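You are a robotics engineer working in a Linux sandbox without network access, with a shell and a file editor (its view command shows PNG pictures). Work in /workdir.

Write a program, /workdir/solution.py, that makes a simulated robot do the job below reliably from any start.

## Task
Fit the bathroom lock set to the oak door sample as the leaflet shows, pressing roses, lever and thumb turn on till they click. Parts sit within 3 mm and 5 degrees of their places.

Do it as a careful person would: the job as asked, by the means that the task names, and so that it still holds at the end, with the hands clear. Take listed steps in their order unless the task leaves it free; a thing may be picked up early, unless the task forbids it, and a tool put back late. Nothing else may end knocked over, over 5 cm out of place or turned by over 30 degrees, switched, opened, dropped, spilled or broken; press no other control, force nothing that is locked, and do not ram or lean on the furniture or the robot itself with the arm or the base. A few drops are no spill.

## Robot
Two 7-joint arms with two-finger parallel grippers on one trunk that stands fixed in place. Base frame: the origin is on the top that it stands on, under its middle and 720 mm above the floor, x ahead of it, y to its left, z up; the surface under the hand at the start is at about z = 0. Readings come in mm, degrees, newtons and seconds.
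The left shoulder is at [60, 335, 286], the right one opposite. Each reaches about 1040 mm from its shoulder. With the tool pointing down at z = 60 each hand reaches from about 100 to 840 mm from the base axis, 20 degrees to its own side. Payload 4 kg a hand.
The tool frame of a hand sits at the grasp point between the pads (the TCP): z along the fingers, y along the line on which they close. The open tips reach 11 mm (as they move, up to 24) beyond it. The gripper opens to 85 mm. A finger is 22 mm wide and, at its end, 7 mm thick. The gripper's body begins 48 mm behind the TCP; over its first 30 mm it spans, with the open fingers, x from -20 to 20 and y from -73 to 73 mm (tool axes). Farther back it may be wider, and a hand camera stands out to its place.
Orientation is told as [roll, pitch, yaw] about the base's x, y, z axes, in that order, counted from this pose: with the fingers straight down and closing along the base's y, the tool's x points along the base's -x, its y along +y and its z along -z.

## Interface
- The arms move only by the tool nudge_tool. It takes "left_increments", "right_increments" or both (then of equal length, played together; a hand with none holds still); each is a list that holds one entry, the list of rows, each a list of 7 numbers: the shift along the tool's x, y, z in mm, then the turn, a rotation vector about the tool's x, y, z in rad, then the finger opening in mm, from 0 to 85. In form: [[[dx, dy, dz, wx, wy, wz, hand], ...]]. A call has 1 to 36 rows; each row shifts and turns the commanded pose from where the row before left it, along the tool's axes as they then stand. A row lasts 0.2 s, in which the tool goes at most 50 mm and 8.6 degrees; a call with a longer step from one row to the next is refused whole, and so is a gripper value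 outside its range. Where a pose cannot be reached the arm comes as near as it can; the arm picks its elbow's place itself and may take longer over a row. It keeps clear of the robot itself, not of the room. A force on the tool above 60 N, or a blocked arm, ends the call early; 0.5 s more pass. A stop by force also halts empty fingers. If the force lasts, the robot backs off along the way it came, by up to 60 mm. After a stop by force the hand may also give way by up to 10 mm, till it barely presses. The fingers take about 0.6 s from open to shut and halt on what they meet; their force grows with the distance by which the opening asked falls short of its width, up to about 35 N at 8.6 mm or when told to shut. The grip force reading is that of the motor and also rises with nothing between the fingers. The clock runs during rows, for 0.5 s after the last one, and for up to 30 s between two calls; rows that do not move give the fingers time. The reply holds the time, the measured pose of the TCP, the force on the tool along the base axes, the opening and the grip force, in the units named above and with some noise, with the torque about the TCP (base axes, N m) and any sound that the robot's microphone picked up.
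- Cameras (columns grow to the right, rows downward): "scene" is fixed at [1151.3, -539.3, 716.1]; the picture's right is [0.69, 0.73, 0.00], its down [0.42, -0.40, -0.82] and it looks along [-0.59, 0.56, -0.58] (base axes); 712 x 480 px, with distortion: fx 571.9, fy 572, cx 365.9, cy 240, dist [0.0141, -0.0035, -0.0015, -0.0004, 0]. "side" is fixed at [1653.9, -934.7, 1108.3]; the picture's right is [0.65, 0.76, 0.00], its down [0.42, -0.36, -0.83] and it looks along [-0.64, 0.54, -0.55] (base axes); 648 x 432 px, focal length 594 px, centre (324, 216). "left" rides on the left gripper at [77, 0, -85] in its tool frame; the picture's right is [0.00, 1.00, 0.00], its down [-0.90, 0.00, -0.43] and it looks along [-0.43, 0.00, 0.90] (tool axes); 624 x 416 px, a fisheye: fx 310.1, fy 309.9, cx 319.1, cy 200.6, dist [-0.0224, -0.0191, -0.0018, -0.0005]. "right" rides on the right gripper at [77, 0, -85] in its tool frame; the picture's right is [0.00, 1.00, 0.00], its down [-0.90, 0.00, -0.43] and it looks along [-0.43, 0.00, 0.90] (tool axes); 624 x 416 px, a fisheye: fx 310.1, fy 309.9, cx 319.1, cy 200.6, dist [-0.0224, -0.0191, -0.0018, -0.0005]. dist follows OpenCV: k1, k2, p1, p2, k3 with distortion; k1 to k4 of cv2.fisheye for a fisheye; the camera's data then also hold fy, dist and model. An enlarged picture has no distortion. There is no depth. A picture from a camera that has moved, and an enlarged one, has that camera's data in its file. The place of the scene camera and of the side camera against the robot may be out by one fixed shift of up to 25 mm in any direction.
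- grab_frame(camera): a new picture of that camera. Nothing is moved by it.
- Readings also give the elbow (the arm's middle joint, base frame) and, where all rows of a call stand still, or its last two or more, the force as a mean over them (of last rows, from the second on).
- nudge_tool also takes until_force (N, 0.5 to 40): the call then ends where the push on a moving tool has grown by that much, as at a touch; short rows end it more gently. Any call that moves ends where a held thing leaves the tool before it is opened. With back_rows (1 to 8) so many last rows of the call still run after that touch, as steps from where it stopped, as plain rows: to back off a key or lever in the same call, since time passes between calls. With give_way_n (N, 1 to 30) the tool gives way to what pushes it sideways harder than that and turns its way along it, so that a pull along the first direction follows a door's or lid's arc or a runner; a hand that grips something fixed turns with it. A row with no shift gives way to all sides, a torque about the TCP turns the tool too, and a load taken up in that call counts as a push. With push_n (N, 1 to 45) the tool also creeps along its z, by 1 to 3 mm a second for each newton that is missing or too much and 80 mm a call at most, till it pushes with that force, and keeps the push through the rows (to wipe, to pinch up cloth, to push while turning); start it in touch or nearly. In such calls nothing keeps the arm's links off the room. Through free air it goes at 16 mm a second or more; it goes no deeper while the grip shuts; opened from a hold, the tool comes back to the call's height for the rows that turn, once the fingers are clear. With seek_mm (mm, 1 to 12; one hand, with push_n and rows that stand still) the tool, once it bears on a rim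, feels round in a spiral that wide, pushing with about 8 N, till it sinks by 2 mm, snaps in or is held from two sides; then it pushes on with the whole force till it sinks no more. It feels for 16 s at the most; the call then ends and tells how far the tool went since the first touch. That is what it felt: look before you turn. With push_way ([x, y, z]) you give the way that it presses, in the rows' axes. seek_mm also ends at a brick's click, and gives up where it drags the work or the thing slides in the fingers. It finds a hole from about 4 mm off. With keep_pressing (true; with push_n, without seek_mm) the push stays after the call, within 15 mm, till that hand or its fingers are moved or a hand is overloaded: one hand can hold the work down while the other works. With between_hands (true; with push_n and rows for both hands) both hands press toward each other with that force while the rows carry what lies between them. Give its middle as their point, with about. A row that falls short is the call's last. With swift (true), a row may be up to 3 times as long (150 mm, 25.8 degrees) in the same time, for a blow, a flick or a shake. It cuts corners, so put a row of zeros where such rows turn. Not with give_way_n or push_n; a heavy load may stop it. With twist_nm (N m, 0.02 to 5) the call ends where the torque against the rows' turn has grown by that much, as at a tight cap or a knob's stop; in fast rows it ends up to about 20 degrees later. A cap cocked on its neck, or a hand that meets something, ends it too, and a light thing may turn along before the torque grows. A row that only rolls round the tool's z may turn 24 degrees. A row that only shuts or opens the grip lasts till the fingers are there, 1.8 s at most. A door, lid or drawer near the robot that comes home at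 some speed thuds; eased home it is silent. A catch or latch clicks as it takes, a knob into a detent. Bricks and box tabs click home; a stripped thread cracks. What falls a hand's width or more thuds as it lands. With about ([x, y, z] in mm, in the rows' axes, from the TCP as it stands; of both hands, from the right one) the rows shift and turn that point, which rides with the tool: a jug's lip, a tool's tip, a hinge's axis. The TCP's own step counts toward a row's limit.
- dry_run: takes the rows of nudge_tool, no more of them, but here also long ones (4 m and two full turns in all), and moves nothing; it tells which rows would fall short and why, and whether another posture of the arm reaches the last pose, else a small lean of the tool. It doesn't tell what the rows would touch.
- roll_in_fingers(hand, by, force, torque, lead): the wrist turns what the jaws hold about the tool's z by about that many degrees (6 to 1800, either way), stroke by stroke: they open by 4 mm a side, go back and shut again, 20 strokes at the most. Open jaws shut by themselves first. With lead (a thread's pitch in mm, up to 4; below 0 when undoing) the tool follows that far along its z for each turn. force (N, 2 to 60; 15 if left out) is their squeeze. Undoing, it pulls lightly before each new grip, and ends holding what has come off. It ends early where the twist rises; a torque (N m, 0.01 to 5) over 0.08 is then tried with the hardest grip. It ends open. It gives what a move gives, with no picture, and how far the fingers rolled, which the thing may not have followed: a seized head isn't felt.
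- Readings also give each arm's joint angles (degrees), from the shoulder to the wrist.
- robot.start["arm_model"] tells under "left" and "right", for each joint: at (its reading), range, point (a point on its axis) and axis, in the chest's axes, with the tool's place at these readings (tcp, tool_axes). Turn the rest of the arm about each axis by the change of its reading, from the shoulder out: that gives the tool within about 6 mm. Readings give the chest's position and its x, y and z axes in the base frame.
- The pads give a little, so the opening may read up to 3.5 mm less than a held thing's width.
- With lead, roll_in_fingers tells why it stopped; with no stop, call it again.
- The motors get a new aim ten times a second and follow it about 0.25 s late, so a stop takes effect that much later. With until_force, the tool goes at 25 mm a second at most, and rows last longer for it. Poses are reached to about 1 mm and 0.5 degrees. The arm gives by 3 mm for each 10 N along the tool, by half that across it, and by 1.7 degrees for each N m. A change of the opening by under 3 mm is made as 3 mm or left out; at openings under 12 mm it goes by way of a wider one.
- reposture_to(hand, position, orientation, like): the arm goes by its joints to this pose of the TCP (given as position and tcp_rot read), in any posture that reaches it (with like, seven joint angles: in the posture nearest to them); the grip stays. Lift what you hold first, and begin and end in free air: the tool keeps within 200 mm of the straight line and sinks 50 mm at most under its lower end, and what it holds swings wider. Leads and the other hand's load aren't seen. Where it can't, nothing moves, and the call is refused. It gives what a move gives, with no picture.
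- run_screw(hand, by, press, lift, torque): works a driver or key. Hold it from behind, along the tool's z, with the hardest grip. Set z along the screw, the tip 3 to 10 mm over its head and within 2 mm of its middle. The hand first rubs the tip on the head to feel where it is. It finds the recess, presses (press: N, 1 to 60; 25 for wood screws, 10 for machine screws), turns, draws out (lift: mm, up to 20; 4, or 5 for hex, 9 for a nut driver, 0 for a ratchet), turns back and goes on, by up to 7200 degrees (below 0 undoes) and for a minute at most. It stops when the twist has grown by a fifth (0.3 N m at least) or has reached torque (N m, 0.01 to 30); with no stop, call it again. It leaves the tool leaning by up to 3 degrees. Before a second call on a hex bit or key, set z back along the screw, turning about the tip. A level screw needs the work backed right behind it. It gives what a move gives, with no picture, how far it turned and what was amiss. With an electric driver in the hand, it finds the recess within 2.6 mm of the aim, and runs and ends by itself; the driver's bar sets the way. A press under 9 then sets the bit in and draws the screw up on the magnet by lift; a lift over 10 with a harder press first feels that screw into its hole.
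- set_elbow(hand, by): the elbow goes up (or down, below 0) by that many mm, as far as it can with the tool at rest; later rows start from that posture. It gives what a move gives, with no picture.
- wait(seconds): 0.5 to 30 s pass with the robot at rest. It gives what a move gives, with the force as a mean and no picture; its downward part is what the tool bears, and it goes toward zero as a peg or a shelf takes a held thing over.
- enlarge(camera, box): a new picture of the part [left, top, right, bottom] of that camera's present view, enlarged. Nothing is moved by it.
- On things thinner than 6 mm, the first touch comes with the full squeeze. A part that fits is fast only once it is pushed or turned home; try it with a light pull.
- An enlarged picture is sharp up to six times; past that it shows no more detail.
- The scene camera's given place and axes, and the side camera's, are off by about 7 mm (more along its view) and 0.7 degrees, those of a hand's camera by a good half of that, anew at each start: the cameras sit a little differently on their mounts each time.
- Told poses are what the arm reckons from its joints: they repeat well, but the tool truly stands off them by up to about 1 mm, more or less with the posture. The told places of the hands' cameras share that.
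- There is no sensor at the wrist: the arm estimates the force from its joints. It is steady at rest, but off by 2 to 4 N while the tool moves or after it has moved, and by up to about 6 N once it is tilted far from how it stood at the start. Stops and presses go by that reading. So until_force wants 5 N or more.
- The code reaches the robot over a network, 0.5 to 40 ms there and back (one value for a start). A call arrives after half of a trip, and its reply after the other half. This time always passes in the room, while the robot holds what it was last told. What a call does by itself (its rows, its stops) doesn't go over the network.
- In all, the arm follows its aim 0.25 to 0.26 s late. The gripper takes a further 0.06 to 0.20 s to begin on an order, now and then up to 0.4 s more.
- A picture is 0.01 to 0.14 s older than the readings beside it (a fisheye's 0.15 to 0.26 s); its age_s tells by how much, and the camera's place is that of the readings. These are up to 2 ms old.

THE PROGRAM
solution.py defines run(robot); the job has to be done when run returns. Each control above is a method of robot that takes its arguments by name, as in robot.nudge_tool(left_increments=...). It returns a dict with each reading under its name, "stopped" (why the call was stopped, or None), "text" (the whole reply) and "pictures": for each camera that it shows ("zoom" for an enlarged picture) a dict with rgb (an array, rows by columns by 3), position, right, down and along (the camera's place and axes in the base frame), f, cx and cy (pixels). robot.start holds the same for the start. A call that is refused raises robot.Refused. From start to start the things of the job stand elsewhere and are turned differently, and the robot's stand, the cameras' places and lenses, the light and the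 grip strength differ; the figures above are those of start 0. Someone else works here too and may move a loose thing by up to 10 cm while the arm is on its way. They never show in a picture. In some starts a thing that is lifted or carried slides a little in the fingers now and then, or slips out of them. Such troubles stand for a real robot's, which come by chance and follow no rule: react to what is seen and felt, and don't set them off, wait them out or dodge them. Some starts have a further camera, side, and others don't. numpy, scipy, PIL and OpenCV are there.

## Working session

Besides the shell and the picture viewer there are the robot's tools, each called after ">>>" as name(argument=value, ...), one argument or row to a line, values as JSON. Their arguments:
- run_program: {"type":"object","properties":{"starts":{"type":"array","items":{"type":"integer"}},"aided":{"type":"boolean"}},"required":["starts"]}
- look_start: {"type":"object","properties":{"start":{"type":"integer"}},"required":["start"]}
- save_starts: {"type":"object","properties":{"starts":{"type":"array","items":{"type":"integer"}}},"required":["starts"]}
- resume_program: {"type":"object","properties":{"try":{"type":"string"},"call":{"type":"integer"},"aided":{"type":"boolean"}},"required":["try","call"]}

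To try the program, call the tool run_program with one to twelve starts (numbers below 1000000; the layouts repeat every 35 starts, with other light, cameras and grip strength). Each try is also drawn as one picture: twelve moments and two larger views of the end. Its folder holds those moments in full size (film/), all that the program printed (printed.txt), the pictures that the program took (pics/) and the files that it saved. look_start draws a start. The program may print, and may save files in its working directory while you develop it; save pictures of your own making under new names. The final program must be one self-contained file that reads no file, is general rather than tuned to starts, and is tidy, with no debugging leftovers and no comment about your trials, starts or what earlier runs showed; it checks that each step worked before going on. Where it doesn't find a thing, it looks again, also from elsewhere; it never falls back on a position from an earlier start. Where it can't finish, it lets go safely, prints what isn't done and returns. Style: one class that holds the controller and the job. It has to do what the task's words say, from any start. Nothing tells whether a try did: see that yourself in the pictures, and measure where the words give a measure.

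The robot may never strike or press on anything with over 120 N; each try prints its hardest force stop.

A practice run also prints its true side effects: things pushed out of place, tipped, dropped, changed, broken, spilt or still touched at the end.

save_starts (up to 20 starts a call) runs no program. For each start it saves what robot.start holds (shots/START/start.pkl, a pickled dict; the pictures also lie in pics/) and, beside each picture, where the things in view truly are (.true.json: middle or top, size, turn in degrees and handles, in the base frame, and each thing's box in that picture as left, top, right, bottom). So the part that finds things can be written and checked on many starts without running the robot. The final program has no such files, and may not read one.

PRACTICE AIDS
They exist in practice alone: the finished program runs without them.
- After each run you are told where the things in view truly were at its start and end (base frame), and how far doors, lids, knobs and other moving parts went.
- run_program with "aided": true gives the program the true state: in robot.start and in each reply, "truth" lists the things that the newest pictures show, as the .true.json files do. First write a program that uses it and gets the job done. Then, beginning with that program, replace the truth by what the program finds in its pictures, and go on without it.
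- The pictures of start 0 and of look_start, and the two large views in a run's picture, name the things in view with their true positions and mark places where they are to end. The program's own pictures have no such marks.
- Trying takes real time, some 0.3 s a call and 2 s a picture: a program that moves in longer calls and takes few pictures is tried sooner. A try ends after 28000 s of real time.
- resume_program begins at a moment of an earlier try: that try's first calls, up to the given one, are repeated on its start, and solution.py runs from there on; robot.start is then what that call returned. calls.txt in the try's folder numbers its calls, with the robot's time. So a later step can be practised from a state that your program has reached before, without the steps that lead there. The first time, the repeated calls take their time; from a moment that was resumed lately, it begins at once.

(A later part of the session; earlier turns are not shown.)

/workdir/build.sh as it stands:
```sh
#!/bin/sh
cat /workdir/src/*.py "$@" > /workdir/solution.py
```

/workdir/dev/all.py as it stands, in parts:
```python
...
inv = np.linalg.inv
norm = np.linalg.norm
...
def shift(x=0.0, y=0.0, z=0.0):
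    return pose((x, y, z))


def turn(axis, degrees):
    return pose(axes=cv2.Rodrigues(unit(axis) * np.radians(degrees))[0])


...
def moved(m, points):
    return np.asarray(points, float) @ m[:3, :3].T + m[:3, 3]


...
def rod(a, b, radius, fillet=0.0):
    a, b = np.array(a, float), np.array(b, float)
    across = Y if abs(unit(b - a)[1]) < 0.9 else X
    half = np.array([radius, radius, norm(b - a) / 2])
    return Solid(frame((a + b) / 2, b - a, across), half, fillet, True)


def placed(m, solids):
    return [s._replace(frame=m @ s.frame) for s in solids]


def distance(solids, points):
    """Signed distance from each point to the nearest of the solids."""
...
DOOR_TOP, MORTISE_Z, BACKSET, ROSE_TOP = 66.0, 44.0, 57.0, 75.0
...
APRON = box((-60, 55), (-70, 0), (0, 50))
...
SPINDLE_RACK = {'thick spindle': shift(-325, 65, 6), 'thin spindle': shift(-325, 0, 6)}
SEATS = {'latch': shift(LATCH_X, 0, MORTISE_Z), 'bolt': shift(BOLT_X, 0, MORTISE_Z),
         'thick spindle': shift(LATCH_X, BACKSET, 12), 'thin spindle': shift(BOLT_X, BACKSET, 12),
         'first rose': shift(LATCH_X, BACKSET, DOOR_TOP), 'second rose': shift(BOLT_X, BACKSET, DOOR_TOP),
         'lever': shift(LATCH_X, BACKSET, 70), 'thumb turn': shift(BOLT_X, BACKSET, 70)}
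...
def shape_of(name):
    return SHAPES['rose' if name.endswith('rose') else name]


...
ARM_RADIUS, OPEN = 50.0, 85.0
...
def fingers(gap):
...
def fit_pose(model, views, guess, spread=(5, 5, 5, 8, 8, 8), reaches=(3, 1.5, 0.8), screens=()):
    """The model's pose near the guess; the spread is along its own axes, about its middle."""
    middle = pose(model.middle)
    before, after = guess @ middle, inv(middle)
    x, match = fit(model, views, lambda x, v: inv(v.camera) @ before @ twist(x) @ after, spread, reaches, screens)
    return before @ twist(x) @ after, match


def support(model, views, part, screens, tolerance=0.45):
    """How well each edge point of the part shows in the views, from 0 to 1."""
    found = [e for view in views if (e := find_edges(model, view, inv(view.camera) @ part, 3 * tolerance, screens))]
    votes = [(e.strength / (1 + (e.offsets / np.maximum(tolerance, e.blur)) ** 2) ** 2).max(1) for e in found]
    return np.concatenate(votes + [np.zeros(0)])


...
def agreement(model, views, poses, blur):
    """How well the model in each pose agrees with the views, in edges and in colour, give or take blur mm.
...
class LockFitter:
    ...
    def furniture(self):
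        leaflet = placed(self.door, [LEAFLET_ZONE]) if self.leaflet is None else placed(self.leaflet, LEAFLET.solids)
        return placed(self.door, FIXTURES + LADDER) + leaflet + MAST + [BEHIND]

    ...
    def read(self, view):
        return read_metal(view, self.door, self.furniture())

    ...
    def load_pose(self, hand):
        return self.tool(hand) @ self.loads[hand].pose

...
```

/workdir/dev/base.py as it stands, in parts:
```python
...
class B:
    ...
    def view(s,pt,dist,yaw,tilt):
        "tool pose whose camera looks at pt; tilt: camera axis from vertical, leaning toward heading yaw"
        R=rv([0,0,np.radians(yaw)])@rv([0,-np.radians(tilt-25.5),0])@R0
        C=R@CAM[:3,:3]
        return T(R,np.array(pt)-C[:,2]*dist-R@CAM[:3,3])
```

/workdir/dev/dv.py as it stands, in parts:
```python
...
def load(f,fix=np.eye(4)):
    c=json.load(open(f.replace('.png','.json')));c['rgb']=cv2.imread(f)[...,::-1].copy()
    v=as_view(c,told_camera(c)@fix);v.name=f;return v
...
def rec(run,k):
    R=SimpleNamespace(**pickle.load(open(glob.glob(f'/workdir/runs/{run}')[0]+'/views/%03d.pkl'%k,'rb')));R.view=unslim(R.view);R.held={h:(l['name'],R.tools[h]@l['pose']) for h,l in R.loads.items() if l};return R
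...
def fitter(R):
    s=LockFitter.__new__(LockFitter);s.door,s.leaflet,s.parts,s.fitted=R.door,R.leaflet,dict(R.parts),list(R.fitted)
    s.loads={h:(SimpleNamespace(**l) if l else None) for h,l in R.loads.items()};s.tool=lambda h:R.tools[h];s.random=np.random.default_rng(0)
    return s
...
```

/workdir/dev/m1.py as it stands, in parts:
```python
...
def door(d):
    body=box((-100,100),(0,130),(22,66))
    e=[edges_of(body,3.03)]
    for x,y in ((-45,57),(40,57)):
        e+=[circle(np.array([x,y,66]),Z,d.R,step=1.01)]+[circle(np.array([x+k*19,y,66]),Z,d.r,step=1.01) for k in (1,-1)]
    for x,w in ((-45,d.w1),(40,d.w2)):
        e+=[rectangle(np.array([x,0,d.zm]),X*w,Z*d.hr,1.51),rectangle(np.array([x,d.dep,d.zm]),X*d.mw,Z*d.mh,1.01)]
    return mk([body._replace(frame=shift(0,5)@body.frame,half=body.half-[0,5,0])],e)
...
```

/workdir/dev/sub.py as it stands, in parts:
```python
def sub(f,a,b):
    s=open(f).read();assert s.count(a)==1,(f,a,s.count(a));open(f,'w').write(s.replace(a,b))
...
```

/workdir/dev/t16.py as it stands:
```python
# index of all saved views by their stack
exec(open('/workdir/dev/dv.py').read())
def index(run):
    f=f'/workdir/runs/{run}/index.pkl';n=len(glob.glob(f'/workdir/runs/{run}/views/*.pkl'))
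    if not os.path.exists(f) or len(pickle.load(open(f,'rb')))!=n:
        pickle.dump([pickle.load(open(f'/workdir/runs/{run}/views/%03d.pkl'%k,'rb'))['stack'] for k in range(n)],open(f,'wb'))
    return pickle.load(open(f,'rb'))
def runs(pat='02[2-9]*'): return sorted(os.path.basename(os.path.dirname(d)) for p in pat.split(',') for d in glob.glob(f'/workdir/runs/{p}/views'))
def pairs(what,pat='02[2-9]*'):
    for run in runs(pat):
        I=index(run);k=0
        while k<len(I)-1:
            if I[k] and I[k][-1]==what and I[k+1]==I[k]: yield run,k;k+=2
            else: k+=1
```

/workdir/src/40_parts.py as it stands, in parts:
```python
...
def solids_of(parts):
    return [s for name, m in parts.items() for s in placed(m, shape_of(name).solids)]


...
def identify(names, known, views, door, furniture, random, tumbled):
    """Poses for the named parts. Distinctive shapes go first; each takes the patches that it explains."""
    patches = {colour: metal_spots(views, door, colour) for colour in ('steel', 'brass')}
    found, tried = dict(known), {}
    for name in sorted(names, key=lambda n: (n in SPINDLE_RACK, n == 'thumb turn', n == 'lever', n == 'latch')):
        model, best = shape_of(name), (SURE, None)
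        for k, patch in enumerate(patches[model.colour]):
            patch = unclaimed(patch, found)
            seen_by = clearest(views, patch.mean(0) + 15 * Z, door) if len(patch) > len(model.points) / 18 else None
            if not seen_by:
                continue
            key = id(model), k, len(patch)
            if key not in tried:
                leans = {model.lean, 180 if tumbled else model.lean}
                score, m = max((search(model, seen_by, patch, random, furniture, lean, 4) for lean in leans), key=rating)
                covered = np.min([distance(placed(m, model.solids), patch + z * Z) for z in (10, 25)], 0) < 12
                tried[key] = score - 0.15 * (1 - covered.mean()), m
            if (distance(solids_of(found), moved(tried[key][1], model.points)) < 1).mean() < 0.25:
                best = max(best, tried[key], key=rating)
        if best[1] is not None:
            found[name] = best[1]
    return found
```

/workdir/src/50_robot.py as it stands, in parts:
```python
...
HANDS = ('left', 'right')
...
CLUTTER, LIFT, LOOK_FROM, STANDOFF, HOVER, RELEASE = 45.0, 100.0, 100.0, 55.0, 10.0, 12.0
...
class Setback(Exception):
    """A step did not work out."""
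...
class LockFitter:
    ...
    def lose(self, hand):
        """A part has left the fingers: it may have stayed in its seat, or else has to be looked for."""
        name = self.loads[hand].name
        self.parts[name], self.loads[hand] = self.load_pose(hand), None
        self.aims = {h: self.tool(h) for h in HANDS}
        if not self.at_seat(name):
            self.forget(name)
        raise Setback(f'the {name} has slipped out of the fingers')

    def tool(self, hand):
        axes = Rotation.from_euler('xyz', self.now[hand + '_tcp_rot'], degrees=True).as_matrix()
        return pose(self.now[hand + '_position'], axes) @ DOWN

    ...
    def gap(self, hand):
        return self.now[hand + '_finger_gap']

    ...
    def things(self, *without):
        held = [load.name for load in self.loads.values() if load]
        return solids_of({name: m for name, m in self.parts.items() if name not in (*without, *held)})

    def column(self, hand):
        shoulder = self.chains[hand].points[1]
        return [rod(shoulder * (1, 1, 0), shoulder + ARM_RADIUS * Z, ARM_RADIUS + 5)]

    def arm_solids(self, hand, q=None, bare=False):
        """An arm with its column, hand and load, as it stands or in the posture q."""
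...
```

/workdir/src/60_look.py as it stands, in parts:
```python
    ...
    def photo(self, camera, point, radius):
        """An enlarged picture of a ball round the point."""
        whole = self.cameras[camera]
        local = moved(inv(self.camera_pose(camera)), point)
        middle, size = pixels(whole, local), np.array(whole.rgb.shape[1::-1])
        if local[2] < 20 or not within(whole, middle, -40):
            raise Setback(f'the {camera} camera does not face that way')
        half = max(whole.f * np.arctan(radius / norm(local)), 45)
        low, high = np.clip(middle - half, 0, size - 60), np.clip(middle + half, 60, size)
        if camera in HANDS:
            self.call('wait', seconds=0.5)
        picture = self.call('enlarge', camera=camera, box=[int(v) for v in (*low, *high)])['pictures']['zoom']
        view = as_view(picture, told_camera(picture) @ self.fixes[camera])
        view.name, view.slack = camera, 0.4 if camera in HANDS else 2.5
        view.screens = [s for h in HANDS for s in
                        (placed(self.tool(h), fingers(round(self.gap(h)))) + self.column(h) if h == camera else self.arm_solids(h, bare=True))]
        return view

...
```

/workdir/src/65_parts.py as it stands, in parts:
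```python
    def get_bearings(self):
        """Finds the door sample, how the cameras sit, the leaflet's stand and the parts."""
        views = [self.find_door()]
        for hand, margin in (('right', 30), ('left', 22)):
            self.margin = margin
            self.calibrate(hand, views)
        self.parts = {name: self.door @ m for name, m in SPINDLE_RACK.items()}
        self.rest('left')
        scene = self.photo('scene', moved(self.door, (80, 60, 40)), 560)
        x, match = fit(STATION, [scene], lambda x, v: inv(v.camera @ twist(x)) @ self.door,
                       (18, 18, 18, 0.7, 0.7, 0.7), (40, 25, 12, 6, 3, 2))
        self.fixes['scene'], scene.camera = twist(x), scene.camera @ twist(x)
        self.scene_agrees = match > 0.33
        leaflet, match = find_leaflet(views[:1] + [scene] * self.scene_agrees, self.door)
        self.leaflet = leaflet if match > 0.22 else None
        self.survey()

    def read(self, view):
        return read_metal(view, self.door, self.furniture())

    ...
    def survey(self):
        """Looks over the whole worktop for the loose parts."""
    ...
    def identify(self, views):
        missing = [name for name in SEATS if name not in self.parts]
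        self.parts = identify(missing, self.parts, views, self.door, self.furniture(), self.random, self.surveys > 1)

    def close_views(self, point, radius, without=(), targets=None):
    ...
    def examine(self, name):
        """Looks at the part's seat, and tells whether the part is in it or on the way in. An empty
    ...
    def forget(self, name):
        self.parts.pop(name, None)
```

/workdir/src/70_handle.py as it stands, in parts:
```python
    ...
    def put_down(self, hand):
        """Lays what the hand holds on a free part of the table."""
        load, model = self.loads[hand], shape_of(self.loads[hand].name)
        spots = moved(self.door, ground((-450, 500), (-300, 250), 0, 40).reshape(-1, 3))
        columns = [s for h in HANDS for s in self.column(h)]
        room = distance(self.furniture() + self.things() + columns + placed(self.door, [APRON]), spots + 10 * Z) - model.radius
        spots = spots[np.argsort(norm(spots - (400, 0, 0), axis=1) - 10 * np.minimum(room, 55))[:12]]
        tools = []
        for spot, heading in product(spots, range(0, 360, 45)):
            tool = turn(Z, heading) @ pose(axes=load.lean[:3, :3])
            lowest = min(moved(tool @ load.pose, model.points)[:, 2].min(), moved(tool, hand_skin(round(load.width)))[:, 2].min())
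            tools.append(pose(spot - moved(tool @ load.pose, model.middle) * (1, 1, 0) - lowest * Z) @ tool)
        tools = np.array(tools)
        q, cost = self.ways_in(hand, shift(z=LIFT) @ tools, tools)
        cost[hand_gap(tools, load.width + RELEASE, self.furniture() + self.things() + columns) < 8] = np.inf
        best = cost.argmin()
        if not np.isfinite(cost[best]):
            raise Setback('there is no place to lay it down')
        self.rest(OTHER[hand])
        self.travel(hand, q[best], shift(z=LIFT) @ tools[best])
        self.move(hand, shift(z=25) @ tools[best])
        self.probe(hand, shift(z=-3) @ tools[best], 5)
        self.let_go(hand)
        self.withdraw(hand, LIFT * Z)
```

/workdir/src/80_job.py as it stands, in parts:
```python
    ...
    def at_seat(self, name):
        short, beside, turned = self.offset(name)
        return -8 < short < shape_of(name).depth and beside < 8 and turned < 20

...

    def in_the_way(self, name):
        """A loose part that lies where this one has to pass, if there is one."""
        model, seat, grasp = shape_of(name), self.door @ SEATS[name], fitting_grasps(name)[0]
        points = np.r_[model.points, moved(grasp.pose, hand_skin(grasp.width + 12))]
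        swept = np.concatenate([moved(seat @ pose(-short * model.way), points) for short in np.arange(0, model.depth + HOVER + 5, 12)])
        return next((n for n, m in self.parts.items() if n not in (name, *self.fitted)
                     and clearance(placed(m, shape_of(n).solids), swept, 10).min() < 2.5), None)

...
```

```bash
cd /workdir && cat dev/sim.py; grep -v 'feel\|slide_in\|REFUSED' runs/023_start2/log.txt | cut -c1-200 | head -90
```

```text
exec(open('/workdir/dev/dv.py').read());exec(open('dev/fake.py').read())
import traceback
real_fit_pose,real_fit=fit_pose,fit
def fit_pose(model,views,guess,*a,**k): return guess,.5
def fit(model,views,place,spread,*a,**k):
    if len(spread)==1:
        g=place(np.zeros(1),views[0]);fit.n=getattr(fit,'n',0)+1
        return np.zeros(1),(.6 if fit.n%36==fit.pick else .1)
    return np.zeros(len(spread)),.5
class Dry(LockFitter):
    def photo(s,c,p,r): 
        s.call('wait',seconds=.5);return SimpleNamespace(screens=[],camera=s.camera_pose(c),slack=1)
    def read(s,v): return v
    def anchored(s,v,p): return v
    def face(s,h,p,d,l,**k):
        if 'along' in k:
            c,q,t=s.viewpoint(h,p,d,l,**k);e=unit(p-(t@s.mounts[h])[:3,3]) if q is not None else 0*Z;LOG.append('w%.1f/%.1f'%(c,abs(e@k['along'])))
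        LockFitter.face(s,h,p,d,l,**k)
    def get_bearings(s): s.margin=22
    def check_load(s,h,views=None): pass
    def locate(s,n):
        s.parts[n]=bedded(shape_of(n),s.parts[n],s.furniture()+[TABLE])
        s.close_views(moved(s.parts[n],shape_of(n).middle),60,[n])
    def holds(s,h,w): return True
    def grip(s,h,n,part,g):
        LockFitter.grip(s,h,n,part,g);s.robot.r[h+'_finger_gap']=g.width;s.now=s.robot.r;s.openings[h]=g.width
    def press(s,h,goal,way,forces):
        if not s.loads[h] or not s.loads[h].name.endswith('rose'): s.sounds.append('snap')
    def probe(s,h,goal,near=2.):
        LockFitter.probe(s,h,goal,near);return 7. if near==9 else 0.
    def short_of(s,h,goal,way): return max(0.,LockFitter.short_of(s,h,goal,way))
    def survey(s): raise Setback('survey')
    def recover(s,n):
        raise Setback('stop')
def wrap(n):
    f=getattr(Dry,n)
    def g(s,*a,**k):
        t=time.time();t0=s.now['t']
        try: r=f(s,*a,**k)
        except Setback as e: LOG.append('%s!(%s)'%(n,e));raise
        if n=='plan_pick': LOG.append('| %s:'%a[0][:7]+('NONE' if r is None else ' %s c%.1f/%.1f lean%.0f'%(r.hand[0],r.cost,getattr(r,'total',0),np.degrees(np.arccos(-r.tool[2,2]))))+' %.0fs'%(time.time()-t))
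        elif n in('insert','find_lugs'): pass
        elif n!='pick': LOG.append('%s[%.0f,%.0fs]'%(n,s.now['t']-t0,time.time()-t))
        return r
    setattr(Dry,n,g)
for n in('plan_pick','pick','hand_over','find_lugs','put_down','insert','clear_away','push'): wrap(n)
def layout(st):
    door,leaflet,P=pickle.load(open(f'dev/lay{st}.pkl','rb'));return door,leaflet,P
if __name__=='__main__':
  for st in map(int,sys.argv[1:]):
    s=Dry(Fake(st));s.door,s.leaflet,s.parts=layout(st);LOG=[];t=time.time();fit.pick=1+st*7%35;fit.n=0
    try: s.work()
    except Exception: traceback.print_exc()
    print(st,'T=%.0f cpu=%.0f'%(s.now['t'],time.time()-t),' '.join(LOG),flush=True)
  35 c20  calibrate right v1-4 0.61
  71 c36  calibrate left v5-8 0.59
 112 c59  survey  v10-16 thick s[-325.   65.   46.] thin sp[-325.   -0.   42.] bolt[-169.   46.   20.] first r[ 102. -212.    9.] second [ 60. -27.   9.] latch[-189. -199.   12.] lever[421.  -8.  12.]
 112 c59 get_bearings  v0-16 door [479.6  49.9   0.6] 0.1 scene True leaflet True
 121 c65  locate latch v17-18 sc0.84  err [ 0.9 -0.2 -0.1] tilt 4/4 yaw -0
 121 c65  plan_pick latch  left cost 0.4 lean 4 w20 open 38 fits True
 142 c73   grip left latch  gap 20.1
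 144 c74  pick latch v19-19 m0.53
 157 c82    check_load left  sup 207/420 211/375 change [ 0.   0.1 -0.3 -0.   0.4  0. ] gap 20.1 err [-0.4 -0.1  0.4] tilt 1/1 yaw -0
 168 c87    check_load left  sup 81/420 224/358 change [-0.1 -0.2  0.3 -0.  -0.2 -0. ] gap 20.1 err [-0.1  0.3  0.6] tilt 0/0 yaw -0
 175 c88   align left latch v20-23 
 182 c91  insert left v20-23 
 205 c101  push latch  left 0.1
 205 c101 fit_part latch v17-23 
 215 c107  locate bolt v24-25 sc0.75  err [-0.9 -0.2  0.3] tilt 12/12 yaw -1
 215 c107  plan_pick bolt  left cost 0.5 lean 12 w20 open 38 fits True
 230 c114   grip left bolt  gap 20.1
 232 c115     > LOST nudge_tool None the bolt has slipped out of the fingers
 232 c115  !! pick bolt the bolt has slipped out of the fingers
 270 c137  survey  v27-33 thick s[-325.   65.   46.] thin sp[-325.   -0.   42.] bolt[-177.   45.   22.] first r[ 103. -212.   19.] second [ 61. -27.  18.] lever[422.  -8.  14.] thumb t[ 137. -108.   1
 310 c143  locate bolt v34-35 sc0.68  err [-1.2  0.3  0.3] tilt 14/14 yaw 0
 310 c143  plan_pick bolt  left cost 0.9 lean 14 w20 open 38 fits True
 328 c150   grip left bolt  gap 20.1
 330 c151  pick bolt v36-36 m0.54
 349 c160    check_load left  sup 222/393 201/331 change [ 1.4  0.2 -0.7 -0.   0.8  0. ] gap 20.1 err [-0.2 -0.6  1. ] tilt 1/1 yaw -0
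 360 c165    check_load left  sup 91/373 159/274 change [-0.2  0.2  0.2 -0.  -0.4  0. ] gap 20.1 err [-0.4 -0.2  0.6] tilt 1/1 yaw -0
 371 c166   align left bolt v37-40 
 377 c169  insert left v37-40 
 404 c179  push bolt  left 0.4
 404 c179 fit_part bolt v24-40 
 414 c185  locate thick spindle v41-42 sc0.00  err [-1.1  0.4  0.4] tilt 0/0 yaw 1
 414 c185  plan_pick thick spindle  right cost 0.5 lean 0 w8 open 26 fits True
 431 c193   grip right thick spindle  gap 8.0
 432 c194     > LOST nudge_tool None the thick spindle has slipped out of the fingers
 432 c194  !! pick thick spindle the thick spindle has slipped out of the fingers
 470 c216  survey  v44-50 thin sp[-325.   -0.   42.] first r[ 103. -212.   19.] second [ 61. -27.  17.] lever[421.  -8.  10.] thumb t[ 136. -107.   12.] thick s[-464.  256.   45.] ERR 1 10 9 1 3 236
 517 c227  !! locate thick spindle it is no longer where it was
 558 c250  survey  v54-60 thin sp[-325.   -0.   42.] first r[ 102. -212.   19.] second [ 60. -27.  19.] lever[421.  -7.  13.] thumb t[ 136. -108.   12.] thick s[122.  91.  17.] ERR 1 10 10 3 2 448
 592 c256  !! locate thick spindle it is no longer where it was
 634 c278  survey  v63-69 thin sp[-325.   -0.   42.] first r[ 103. -212.   19.] second [ 61. -27.  19.] lever[420.  -8.  11.] thumb t[ 137. -107.   11.] thick s[-462.  254.   43.] ERR 1 10 10 2 2 234
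 678 c289  !! locate thick spindle it is no longer where it was
 749 c318  survey  v73-81 thin sp[-325.   -0.   42.] first r[ 102. -212.   18.] second [ 60. -27.  19.] lever[422.  -7.  15.] thumb t[ 137. -107.   10.] ERR 1 9 11 5 1
 760 c324   in_seat thick spindle  shown 0.06
 760 c324  examine thick spindle v82-83 False
 830 c352  survey  v84-92 thin sp[-325.   -0.   42.] first r[ 60. -27.  19.] second [ 102. -211.   18.] lever[420.  -7.  12.] thumb t[ 137. -107.   11.] ERR 1 10 10 4 1
 842 c358   in_seat thick spindle  shown 0.06
 842 c358  examine thick spindle v93-94 False
 951 c401  survey  v95-107 thin sp[-325.   -0.   42.] first r[ 103. -213.   20.] second [ 61. -26.  17.] lever[422.  -8.  11.] thumb t[ 137. -107.   10.] ERR 1 11 9 2 1
 962 c407   in_seat thick spindle  shown 0.07
 962 c407  examine thick spindle v108-109 False
1054 c446  survey  v110-121 thin sp[-325.   -0.   42.] first r[ 102. -212.   18.] second [ 61. -27.  18.] lever[421.  -8.  11.] thumb t[ 136. -107.   10.] ERR 1 9 10 1 1
1072 c454   in_seat thick spindle  shown 0.19
1072 c454  examine thick spindle v122-123 False
1114 c476  survey  v124-130 thin sp[-325.   -0.   42.] first r[ 103. -212.   19.] second [ 61. -27.  18.] lever[421.  -8.   8.] thumb t[ 137. -107.   11.] thick s[94. 80. 77.] ERR 1 10 9 2 1 420
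1139 c482  !! locate thick spindle it is no longer where it was
1177 c504  survey  v133-139 thin sp[-325.   -0.   42.] first r[ 103. -212.   19.] second [ 61. -27.  18.] lever[422.  -8.  10.] thumb t[ 136. -108.   13.] thick s[-482.  273.   18.] ERR 1 10 10 1 3 26
1229 c516  !! locate thick spindle it is no longer where it was
1273 c540  survey  v143-149 thin sp[-325.   -0.   42.] first r[ 103. -212.   19.] second [ 61. -28.  19.] lever[421.  -7.  13.] thumb t[ 137. -108.   11.] thick s[-448.  236.   48.] ERR 1 11 11 4 2 21
1316 c550  !! locate thick spindle it is no longer where it was
1358 c573  survey  v153-159 thin sp[-325.   -0.   42.] first r[ 102. -212.   19.] second [ 60. -27.  18.] lever[420.  -8.  11.] thumb t[ 137. -108.   11.] ERR 1 10 10 2 2
1381 c579   in_seat thick spindle  shown 0.08
1381 c579  examine thick spindle v160-161 False
1387 c580 !! fit_part thick spindle The thick spindle could not be fitted.
1387 c580 END cpu 421
```

```bash
cd /workdir && export OMP_NUM_THREADS=1 OPENBLAS_NUM_THREADS=1 && cat > dev/t19.py <<'EOF'
exec(open('/workdir/dev/t16.py').read())
for run,k in pairs('locate'):
    Rs=[rec(run,k),rec(run,k+1)];R=Rs[0];s=fitter(R)
    p=moved(inv(R.door),R.point)
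    if abs(p[0]+325)>5 or p[2]<35: continue
    name='thick spindle' if p[1]>30 else 'thin spindle'
    views=[s.read(r.view) for r in Rs];model=shape_of(name);out=[]
    hyp=[(name,SPINDLE_RACK[name]),(name,shift(0,-32*np.sign(p[1]-30))@SPINDLE_RACK[name]),(name,shift(9,5)@SPINDLE_RACK[name]),(name,SPINDLE_RACK[name]@shift(z=20)@turn(X,12)@shift(z=-20))]
    if name=='thin spindle': hyp.append(('thick spindle',SPINDLE_RACK['thick spindle']))
    for n,m in hyp:
        model=shape_of(n)
        part,match=fit_pose(model,views,R.door@m,(1,1,1,.7,.7,1),(2.5,1.2,.7),s.furniture())
        v=[support(model,[w],part,s.furniture()) for w in views]
        out.append('m%.2f [%s] a%.2f'%(match,' '.join('%.2f'%(x.sum()/(len(x)+10)) for x in v),agreement(model,views,part[None],.8)[0]))
    print(run,k,name[:5],' | '.join(out))
EOF
python3 dev/t19.py
```

```text
022_start0 35 thick m0.36 [0.45 0.28] a0.64 | m0.04 [0.06 0.03] a-0.04 | m0.06 [0.04 0.05] a0.05 | m0.05 [0.06 0.09] a0.08
022_start1 35 thick m0.32 [0.45 0.33] a0.54 | m0.07 [0.08 0.07] a-0.02 | m0.27 [0.37 0.07] a0.32 | m0.07 [0.08 0.09] a0.10
022_start12 35 thick m0.35 [0.39 0.46] a0.59 | m0.00 [0.00 0.00] a-0.10 | m0.18 [0.10 0.22] a0.21 | m0.05 [0.09 0.07] a0.13
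022_start12 38 thick m0.36 [0.36 0.31] a0.58 | m0.01 [0.00 0.02] a-0.10 | m0.19 [0.13 0.22] a0.21 | m0.05 [0.10 0.07] a0.13
022_start12 47 thin  m0.37 [0.44 0.49] a0.78 | m0.02 [0.04 0.01] a-0.07 | m0.11 [0.00 0.23] a0.12 | m0.06 [0.08 0.08] a0.32 | m0.04 [0.08 0.02] a-0.01
022_start14 35 thick m0.37 [0.31 0.52] a0.60 | m0.00 [0.00 0.01] a-0.10 | m0.15 [0.07 0.15] a0.16 | m0.06 [0.11 0.07] a0.13
022_start5 38 thick m0.36 [0.43 0.42] a0.62 | m0.05 [0.01 0.13] a0.03 | m0.11 [0.05 0.19] a0.13 | m0.08 [0.04 0.21] a0.18
022_start5 47 thin  m0.37 [0.55 0.41] a0.85 | m0.08 [0.17 0.03] a0.13 | m0.18 [0.14 0.15] a0.20 | m0.20 [0.35 0.10] a0.39 | m0.07 [0.09 0.06] a0.02
022_start7 39 thick m0.33 [0.44 0.33] a0.58 | m0.02 [0.05 0.00] a-0.06 | m0.09 [0.11 0.09] a0.15 | m0.06 [0.11 0.07] a0.14
022_start7 69 thin  m0.37 [0.39 0.49] a0.79 | m0.02 [0.04 0.02] a-0.05 | m0.10 [0.00 0.20] a0.13 | m0.05 [0.08 0.06] a0.29 | m0.02 [0.08 0.01] a-0.02
023_start1 31 thick m0.31 [0.32 0.41] a0.55 | m0.06 [0.05 0.03] a-0.03 | m0.27 [0.10 0.39] a0.32 | m0.07 [0.11 0.07] a0.10
023_start1 38 thin  m0.35 [0.40 0.48] a0.79 | m0.00 [0.00 0.01] a-0.08 | m0.20 [0.12 0.16] a0.27 | m0.04 [0.15 0.04] a0.30 | m0.05 [0.11 0.03] a0.00
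023_start2 41 thick m0.36 [0.38 0.39] a0.57 | m0.04 [0.02 0.05] a-0.04 | m0.28 [0.12 0.33] a0.33 | m0.05 [0.07 0.07] a0.09
023_start3 31 thick m0.39 [0.32 0.31] a0.57 | m0.02 [0.01 0.05] a-0.06 | m0.07 [0.01 0.12] a0.05 | m0.07 [0.05 0.16] a0.20
023_start3 38 thin  m0.26 [0.40 0.33] a0.69 | m0.03 [0.00 0.06] a-0.05 | m0.05 [0.15 0.01] a0.16 | m0.05 [0.06 0.10] a0.23 | m0.05 [0.10 0.02] a0.00
023_start9 31 thick m0.32 [0.33 0.35] a0.54 | m0.02 [0.00 0.06] a-0.05 | m0.10 [0.10 0.14] a0.13 | m0.06 [0.05 0.13] a0.12
023_start9 38 thin  m0.29 [0.44 0.32] a0.74 | m0.00 [0.00 0.00] a-0.09 | m0.22 [0.20 0.36] a0.58 | m0.05 [0.07 0.09] a0.20 | m0.03 [0.03 0.04] a-0.05
```

```bash
cd /workdir && export OMP_NUM_THREADS=1 OPENBLAS_NUM_THREADS=1 && cat > /tmp/e.py <<'EOF'
exec(open('/workdir/dev/sub.py').read())
f='/workdir/src/50_robot.py'
sub(f,'''        """A part has left the fingers: it may have stayed in its seat, or else has to be looked for."""
        name = self.loads[hand].name
        self.parts[name], self.loads[hand] = self.load_pose(hand), None
        self.aims = {h: self.tool(h) for h in HANDS}
        if not self.at_seat(name):
            self.forget(name)
''','''        """A part has left the fingers: it is in its seat, or back where it lay, or else has to be looked for."""
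        name = self.loads[hand].name
        lain = self.parts[name]
        self.parts[name], self.loads[hand] = self.load_pose(hand), None
        self.aims = {h: self.tool(h) for h in HANDS}
        if not self.at_seat(name):
            if norm((self.parts.pop(name) - lain)[:2, 3]) < 15 and lain[2, 3] < DOOR_TOP:
                self.parts[name] = lain
''')
f='/workdir/src/40_parts.py'
sub(f,'''            if (distance(solids_of(found), moved(tried[key][1], model.points)) < 1).mean() < 0.25:
''','''            points = moved(tried[key][1], model.points)
            if max((distance(solids_of(found), points) < 1).mean(), (distance(furniture, points) < -1.5).mean()) < 0.25:
''')
f='/workdir/src/65_parts.py'
sub(f,'''        self.parts = identify(missing, self.parts, views, self.door, self.furniture(), self.random, self.surveys > 1)
''','''        fixed = self.furniture() + self.columns()
        self.parts = identify(missing, self.parts, views, self.door, fixed, self.random, self.surveys > 1)
''')
f='/workdir/src/80_job.py'
sub(f,'''            self.survey()
            if name not in self.parts and not self.examine(name):
                raise Setback('it is nowhere to be seen')
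''','''            self.hunt(name)
''')
sub(f,'''    def in_the_way(self, name):''','''    def hunt(self, name):
        """Looks for a part all over the worktop, then in its seat, then in its rack."""
        self.survey()
        if name in self.parts or self.examine(name):
            return
        if name not in SPINDLE_RACK:
            raise Setback('it is nowhere to be seen')
        self.parts[name] = self.door @ SPINDLE_RACK[name]

    def in_the_way(self, name):''')
EOF
python3 /tmp/e.py; python3 dev/show.py 420 3 023_2:44,45,46,51,52,53; python3 - <<'EOF'
import pickle
s=pickle.load(open('/workdir/shots/0/start.pkl','rb'))
for h in ('left','right'): print(s['arm_model'][h]['point'][:2], s['chest position'])
for k in (1,2,3,5,22):
    s=pickle.load(open(f'/workdir/shots/{k}/start.pkl','rb'));print([s['arm_model'][h]['point'][:2] for h in ('left','right')], s['chest position'])
EOF
```

```text
[[60.0, 330.0, -128.3], [59.7, 335.4, 0.0]] [0.0, -0.0, 285.8]
[[60.0, -330.0, -128.3], [58.9, -335.3, 0.0]] [0.0, -0.0, 285.8]
[[[60.0, 330.0, -128.3], [59.6, 335.4, 0.0]], [[60.0, -330.0, -128.3], [58.1, -335.0, 0.0]]] [0.0, -0.0, 285.7]
[[[60.0, 330.0, -128.3], [59.5, 335.4, 0.0]], [[60.0, -330.0, -128.3], [58.9, -335.3, 0.0]]] [-0.2, 0.1, 285.9]
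[[[60.0, 330.0, -128.3], [62.9, 334.5, 0.0]], [[60.0, -330.0, -128.3], [60.8, -335.3, 0.0]]] [0.1, 0.2, 285.5]
[[[60.0, 330.0, -128.3], [61.0, 335.3, 0.0]], [[60.0, -330.0, -128.3], [63.3, -334.3, 0.0]]] [-0.1, 0.1, 285.8]
[[[60.0, 330.0, -128.3], [59.5, 335.4, 0.0]], [[60.0, -330.0, -128.3], [57.4, -334.7, 0.0]]] [0.0, -0.0, 285.9]
```

View /workdir/v/a.png

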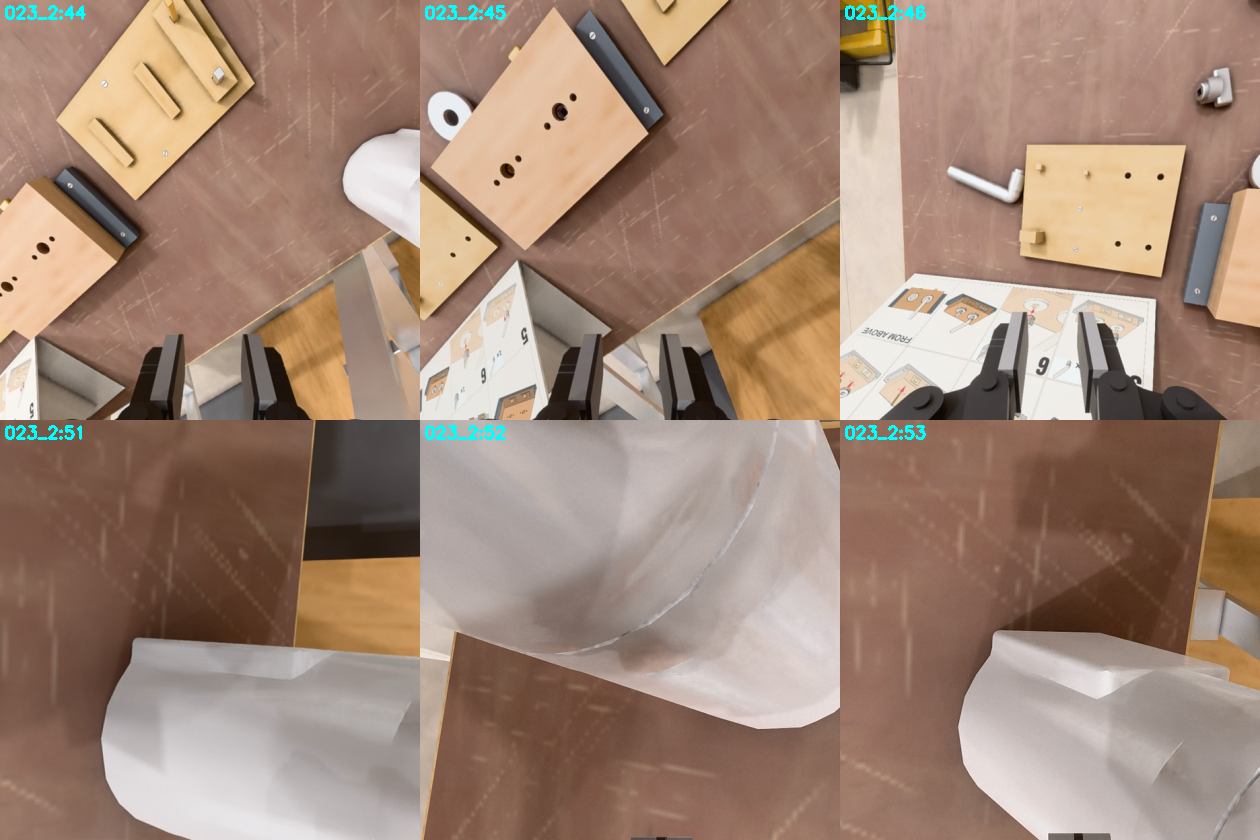

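```bash
cd /workdir && export OMP_NUM_THREADS=1 OPENBLAS_NUM_THREADS=1 && cat > /tmp/e.py <<'EOF'
exec(open('/workdir/dev/sub.py').read())
f='/workdir/src/50_robot.py'
sub(f,'''    def column(self, hand):
        shoulder = self.chains[hand].points[1]
        return [rod(shoulder * (1, 1, 0), shoulder + ARM_RADIUS * Z, ARM_RADIUS + 5)]
''','''    def columns(self):
        """The arms' bases, generously."""
        feet = [self.chains[hand].points[0] * (1, 1, 0) - 6 * X for hand in HANDS]
        return [rod(foot - 20 * Z, foot + 340 * Z, ARM_RADIUS + 16) for foot in feet]
''')
f='/workdir/src/60_look.py'
sub(f,'''        view.screens = [s for h in HANDS for s in
                        (placed(self.tool(h), fingers(round(self.gap(h)))) + self.column(h) if h == camera else self.arm_solids(h, bare=True))]
''','''        view.screens = self.columns()
        for hand in HANDS:
            own = placed(self.tool(hand), fingers(round(self.gap(hand))))
            view.screens += own if hand == camera else self.arm_solids(hand, bare=True)
''')
f='/workdir/src/70_handle.py'
sub(f,'''        columns = [s for h in HANDS for s in self.column(h)]
        room = distance(self.furniture() + self.things() + columns + placed(self.door, [APRON]), spots + 10 * Z) - model.radius
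''','''        obstacles = self.furniture() + self.things() + self.columns()
        room = distance(obstacles + placed(self.door, [APRON]), spots + 10 * Z) - model.radius
''')
sub(f,'''load.width + RELEASE, self.furniture() + self.things() + columns) < 8]''','''load.width + RELEASE, obstacles) < 8]''')
EOF
python3 /tmp/e.py; grep -n 'column' src/*.py dev/sim.py dev/debug.py | cut -c1-150
cat > dev/t20.py <<'EOF'
# false finds: surveys in which a named part is not lying about
exec(open('/workdir/dev/t16.py').read())
def surveys(run):
    I=index(run);k=0
    while k<len(I):
        if I[k] and I[k][-1]=='survey':
            j=k
            while j<len(I) and I[j]==I[k]: j+=1
            yield k,j;k=j
        else: k+=1
cols=[rod((54,y,-20),(54,y,340),66) for y in (330,-330)]
for run in runs(sys.argv[1]):
  for k,j in surveys(run):
    Rs=[rec(run,i) for i in range(k,min(j,k+7))];s=fitter(Rs[0]);t=time.time()
    for r in Rs: r.view.screens+=cols
    views=[s.read(r.view) for r in Rs]
    known={n:m for n,m in s.parts.items() if n in (*s.fitted,'thin spindle')}
    found=identify([n for n in SEATS if n not in known],known,views,s.door,s.furniture()+cols,s.random,True)
    print(run,k,' '.join('%s%s'%(n[:7],moved(inv(s.door)@m,shape_of(n).middle).round()) for n,m in found.items() if n not in known),'%.0fs'%(time.time()-t),flush=True)
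EOF
timeout 550 python3 dev/t20.py 023_start2
```

```text
src/20_models.py:135:# The robot: its mast and arm columns in the base frame, a hand in the tool frame.
src/30_vision.py:107:                columns = np.r_[:count, count + 2 * k, count + 2 * k + 1]
src/30_vision.py:108:                steps = 1e-3 * np.eye(len(x))[columns]
src/30_vision.py:111:                normal[np.ix_(columns, columns)] += weighted @ jacobian
src/30_vision.py:112:                gradient[columns] += weighted @ miss
src/40_parts.py:114:        column, row = (np.clip(uv[..., i] + 0.5, 0, view.rgb.shape[1 - i] - 1).astype(int) for i in (0, 1))
src/40_parts.py:115:        misses = np.float32(edge_distances(view)[heading, row, column]) / (4 * max(blur * scale, 1.2))
src/50_robot.py:89:    def columns(self):
src/50_robot.py:95:        """An arm with its column, hand and load, as it stands or in the posture q."""
src/50_robot.py:110:        column = points[:, 1, None] * np.c_[np.ones((5, 2)), np.linspace(0.2, 1, 5)]
src/50_robot.py:111:        own = np.concatenate([column, centres[:, :5]], 1)
src/60_look.py:22:        view.screens = self.columns()
src/65_parts.py:52:        fixed = self.furniture() + self.columns()
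src/70_handle.py:252:        obstacles = self.furniture() + self.things() + self.columns()
023_start2 10 bolt[-169.   46.   20.] first r[ 102. -212.    9.] second [ 60. -27.   9.] latch[-189. -199.   12.] lever[420.  -7.  13.] thumb t[ 136. -107.   12.] 33s
023_start2 27 bolt[-177.   45.   22.] first r[ 103. -212.    9.] second [ 61. -26.   9.] lever[422.  -7.  10.] thumb t[ 137. -108.   11.] 26s
023_start2 44 first r[ 102. -212.   10.] second [ 61. -26.   8.] lever[420.  -8.  10.] thumb t[ 136. -107.   12.] 18s
023_start2 54 first r[ 101. -212.   10.] second [ 60. -27.  10.] lever[421.  -8.  13.] thumb t[ 136. -108.   12.] thick s[113. 104.  37.] 25s
023_start2 63 first r[ 102. -212.   10.] second [ 61. -27.  10.] lever[421.  -8.  10.] thumb t[ 136. -107.   12.] 16s
023_start2 73 first r[ 102. -212.    9.] second [ 60. -27.  10.] lever[422.  -9.  19.] thumb t[ 137. -107.   10.] 15s
023_start2 84 first r[ 60. -26.   9.] second [ 102. -211.    9.] lever[423.  -7.  14.] thumb t[ 137. -107.   10.] 15s
023_start2 95 first r[ 103. -212.   10.] second [ 61. -26.   9.] lever[421.  -8.  17.] thumb t[ 137. -108.   11.] 19s
023_start2 110 first r[ 102. -212.    9.] second [ 61. -27.   9.] lever[419.  -9.  15.] thumb t[ 136. -107.   11.] 21s
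023_start2 124 first r[ 102. -212.   10.] second [ 60. -27.   9.] lever[422. -10.  21.] thumb t[ 137. -107.   11.] thick s[96. 86. 82.] 19s
023_start2 133 first r[ 103. -212.    9.] second [ 61. -26.   9.] lever[421. -10.  13.] thumb t[ 136. -108.   12.] 18s
023_start2 143 first r[ 102. -212.   10.] second [ 61. -27.   9.] lever[421.  -8.  11.] thumb t[ 137. -108.   11.] 20s
023_start2 153 first r[ 102. -212.   10.] second [ 60. -27.   9.] lever[420.  -7.  13.] thumb t[ 137. -108.   11.] 19s
```

```bash
cd /workdir && export OMP_NUM_THREADS=1 OPENBLAS_NUM_THREADS=1 && python3 - <<'EOF'
s=open('/workdir/src/10_geom.py').read()
if not s.startswith('"""'):
    open('/workdir/src/10_geom.py','w').write('''"""Fits a bathroom lock set to an oak door sample, in the leaflet's order: latch, bolt, the two spindles,
the two roses, lever and thumb turn.

Everything is found by matching edge models to the pictures of the hands' cameras. Each part is picked up,
passed to the other hand or laid down afresh until the grip suits, lined up with its seat in two views,
slid in by feel, and pushed until it clicks or is felt to be home.
"""
'''+s)
EOF
timeout 500 python3 dev/sim.py 0 22 2>&1 | cut -c1-600; ./build.sh dev/debug.py
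```

```text
Traceback (most recent call last):
  File "/workdir/dev/sim.py", line 52, in <module>
    try: s.work()
         ~~~~~~^^
  File "/workdir/dev/all.py", line 2151, in work
    self.fit_part(name)
    ~~~~~~~~~~~~~^^^^^^
  File "/workdir/dev/all.py", line 2136, in fit_part
    self.advance(name)
    ~~~~~~~~~~~~^^^^^^
  File "/workdir/dev/all.py", line 2106, in advance
    (self.bring if self.loads[holder].name == name else self.put_down)(holder)
    ~~~~~~~~~~~~~~~~~~~~~~~~~~~~~~~~~~~~~~~~~~~~~~~~~~~~~~~~~~~~~~~~~~^^^^^^^^
  File "/workdir/dev/all.py", line 2086, in bring
    return self.find_lugs(hand)
           ~~~~~~~~~~~~~~^^^^^^
  File "/workdir/dev/sim.py", line 39, in g
    try: r=f(s,*a,**k)
           ~^^^^^^^^^^
  File "/workdir/dev/all.py", line 1853, in find_lugs
    rough, dark = onto_lugs([view], part)
                  ~~~~~~~~~^^^^^^^^^^^^^^
  File "/workdir/dev/all.py", line 914, in onto_lugs
    shades = [np.log(sample(view.rgb, project(view, moved(rose, rings))).max(2) + 8.0).mean(0) for view in facing]
                            ^^^^^^^^
AttributeError: 'types.SimpleNamespace' object has no attribute 'rgb'
0 T=312 cpu=15 | latch: l c1.1/0.0 lean3 0s w3.2/0.9 push[16,0s] | bolt: l c0.5/0.0 lean4 0s w2.7/0.9 push[18,1s] | thick s: r c0.5/0.0 lean1 0s w4.1/0.5 push[18,0s] push[9,0s] | thin sp: r c0.5/0.0 lean0 0s w1.6/0.8 push[14,1s] push[9,0s] | first r: r c1.7/0.0 lean10 1s
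Traceback (most recent call last):
  File "/workdir/dev/sim.py", line 52, in <module>
    try: s.work()
         ~~~~~~^^
  File "/workdir/dev/all.py", line 2151, in work
    self.fit_part(name)
    ~~~~~~~~~~~~~^^^^^^
  File "/workdir/dev/all.py", line 2136, in fit_part
    self.advance(name)
    ~~~~~~~~~~~~^^^^^^
  File "/workdir/dev/all.py", line 2106, in advance
    (self.bring if self.loads[holder].name == name else self.put_down)(holder)
    ~~~~~~~~~~~~~~~~~~~~~~~~~~~~~~~~~~~~~~~~~~~~~~~~~~~~~~~~~~~~~~~~~~^^^^^^^^
  File "/workdir/dev/all.py", line 2086, in bring
    return self.find_lugs(hand)
           ~~~~~~~~~~~~~~^^^^^^
  File "/workdir/dev/sim.py", line 39, in g
    try: r=f(s,*a,**k)
           ~^^^^^^^^^^
  File "/workdir/dev/all.py", line 1853, in find_lugs
    rough, dark = onto_lugs([view], part)
                  ~~~~~~~~~^^^^^^^^^^^^^^
  File "/workdir/dev/all.py", line 914, in onto_lugs
    shades = [np.log(sample(view.rgb, project(view, moved(rose, rings))).max(2) + 8.0).mean(0) for view in facing]
                            ^^^^^^^^
AttributeError: 'types.SimpleNamespace' object has no attribute 'rgb'
22 T=351 cpu=15 | latch: r c3.7/0.0 lean17 2s hand_over[22,1s] w1.3/0.9 push[14,0s] | bolt: l c1.0/0.0 lean4 0s w1.5/0.9 push[14,0s] | thick s: r c0.5/0.0 lean0 0s w4.3/0.7 push[14,0s] push[9,0s] | thin sp: r c0.6/0.0 lean1 0s w3.2/0.7 push[14,0s] push[9,0s] | first r: l c0.4/0.0 lean0 1s
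```

```bash
cd /workdir && export OMP_NUM_THREADS=1 OPENBLAS_NUM_THREADS=1 && sed -i 's/^class Dry(LockFitter):/def onto_lugs(views,rose): return rose@turn(Z,40),.5\nclass Dry(LockFitter):/' dev/sim.py && timeout 500 python3 dev/sim.py 0 22 2>&1 | cut -c1-900; ./build.sh dev/debug.py
```

```text
The lock set is fitted.
0 T=586 cpu=32 | latch: l c1.1/0.0 lean3 0s w3.2/0.9 push[16,0s] | bolt: l c0.5/0.0 lean4 0s w2.7/0.9 push[18,1s] | thick s: r c0.5/0.0 lean1 1s w4.1/0.5 push[18,1s] push[9,0s] | thin sp: r c0.5/0.0 lean0 0s w1.6/0.8 push[14,1s] push[9,0s] | first r: r c1.7/0.0 lean10 1s w2.5/0.7 push[18,1s] | second : l c1.3/0.0 lean17 1s w1.7/0.9 push[16,1s] | lever: l c1.8/0.0 lean8 1s hand_over[19,0s] w2.0/0.8 | thumb t: r c0.8/0.0 lean6 2s hand_over[17,0s] w1.6/0.9
The lock set is fitted.
22 T=592 cpu=30 | latch: r c3.7/0.0 lean17 2s hand_over[22,1s] w1.3/0.9 push[14,0s] | bolt: l c1.0/0.0 lean4 0s w1.5/0.9 push[14,0s] | thick s: r c0.5/0.0 lean0 0s w4.3/0.7 push[14,0s] push[9,0s] | thin sp: r c0.6/0.0 lean1 0s w3.2/0.7 push[14,0s] push[9,0s] | first r: l c0.4/0.0 lean0 1s w2.1/0.8 push[12,0s] | second : l c0.2/0.0 lean0 1s w1.9/0.9 push[12,0s] | lever: r c0.7/0.0 lean3 2s hand_over[17,1s] w1.4/0.9 | thumb t: r c2.6/0.0 lean1 2s hand_over[24,1s] w1.3/0.9
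```

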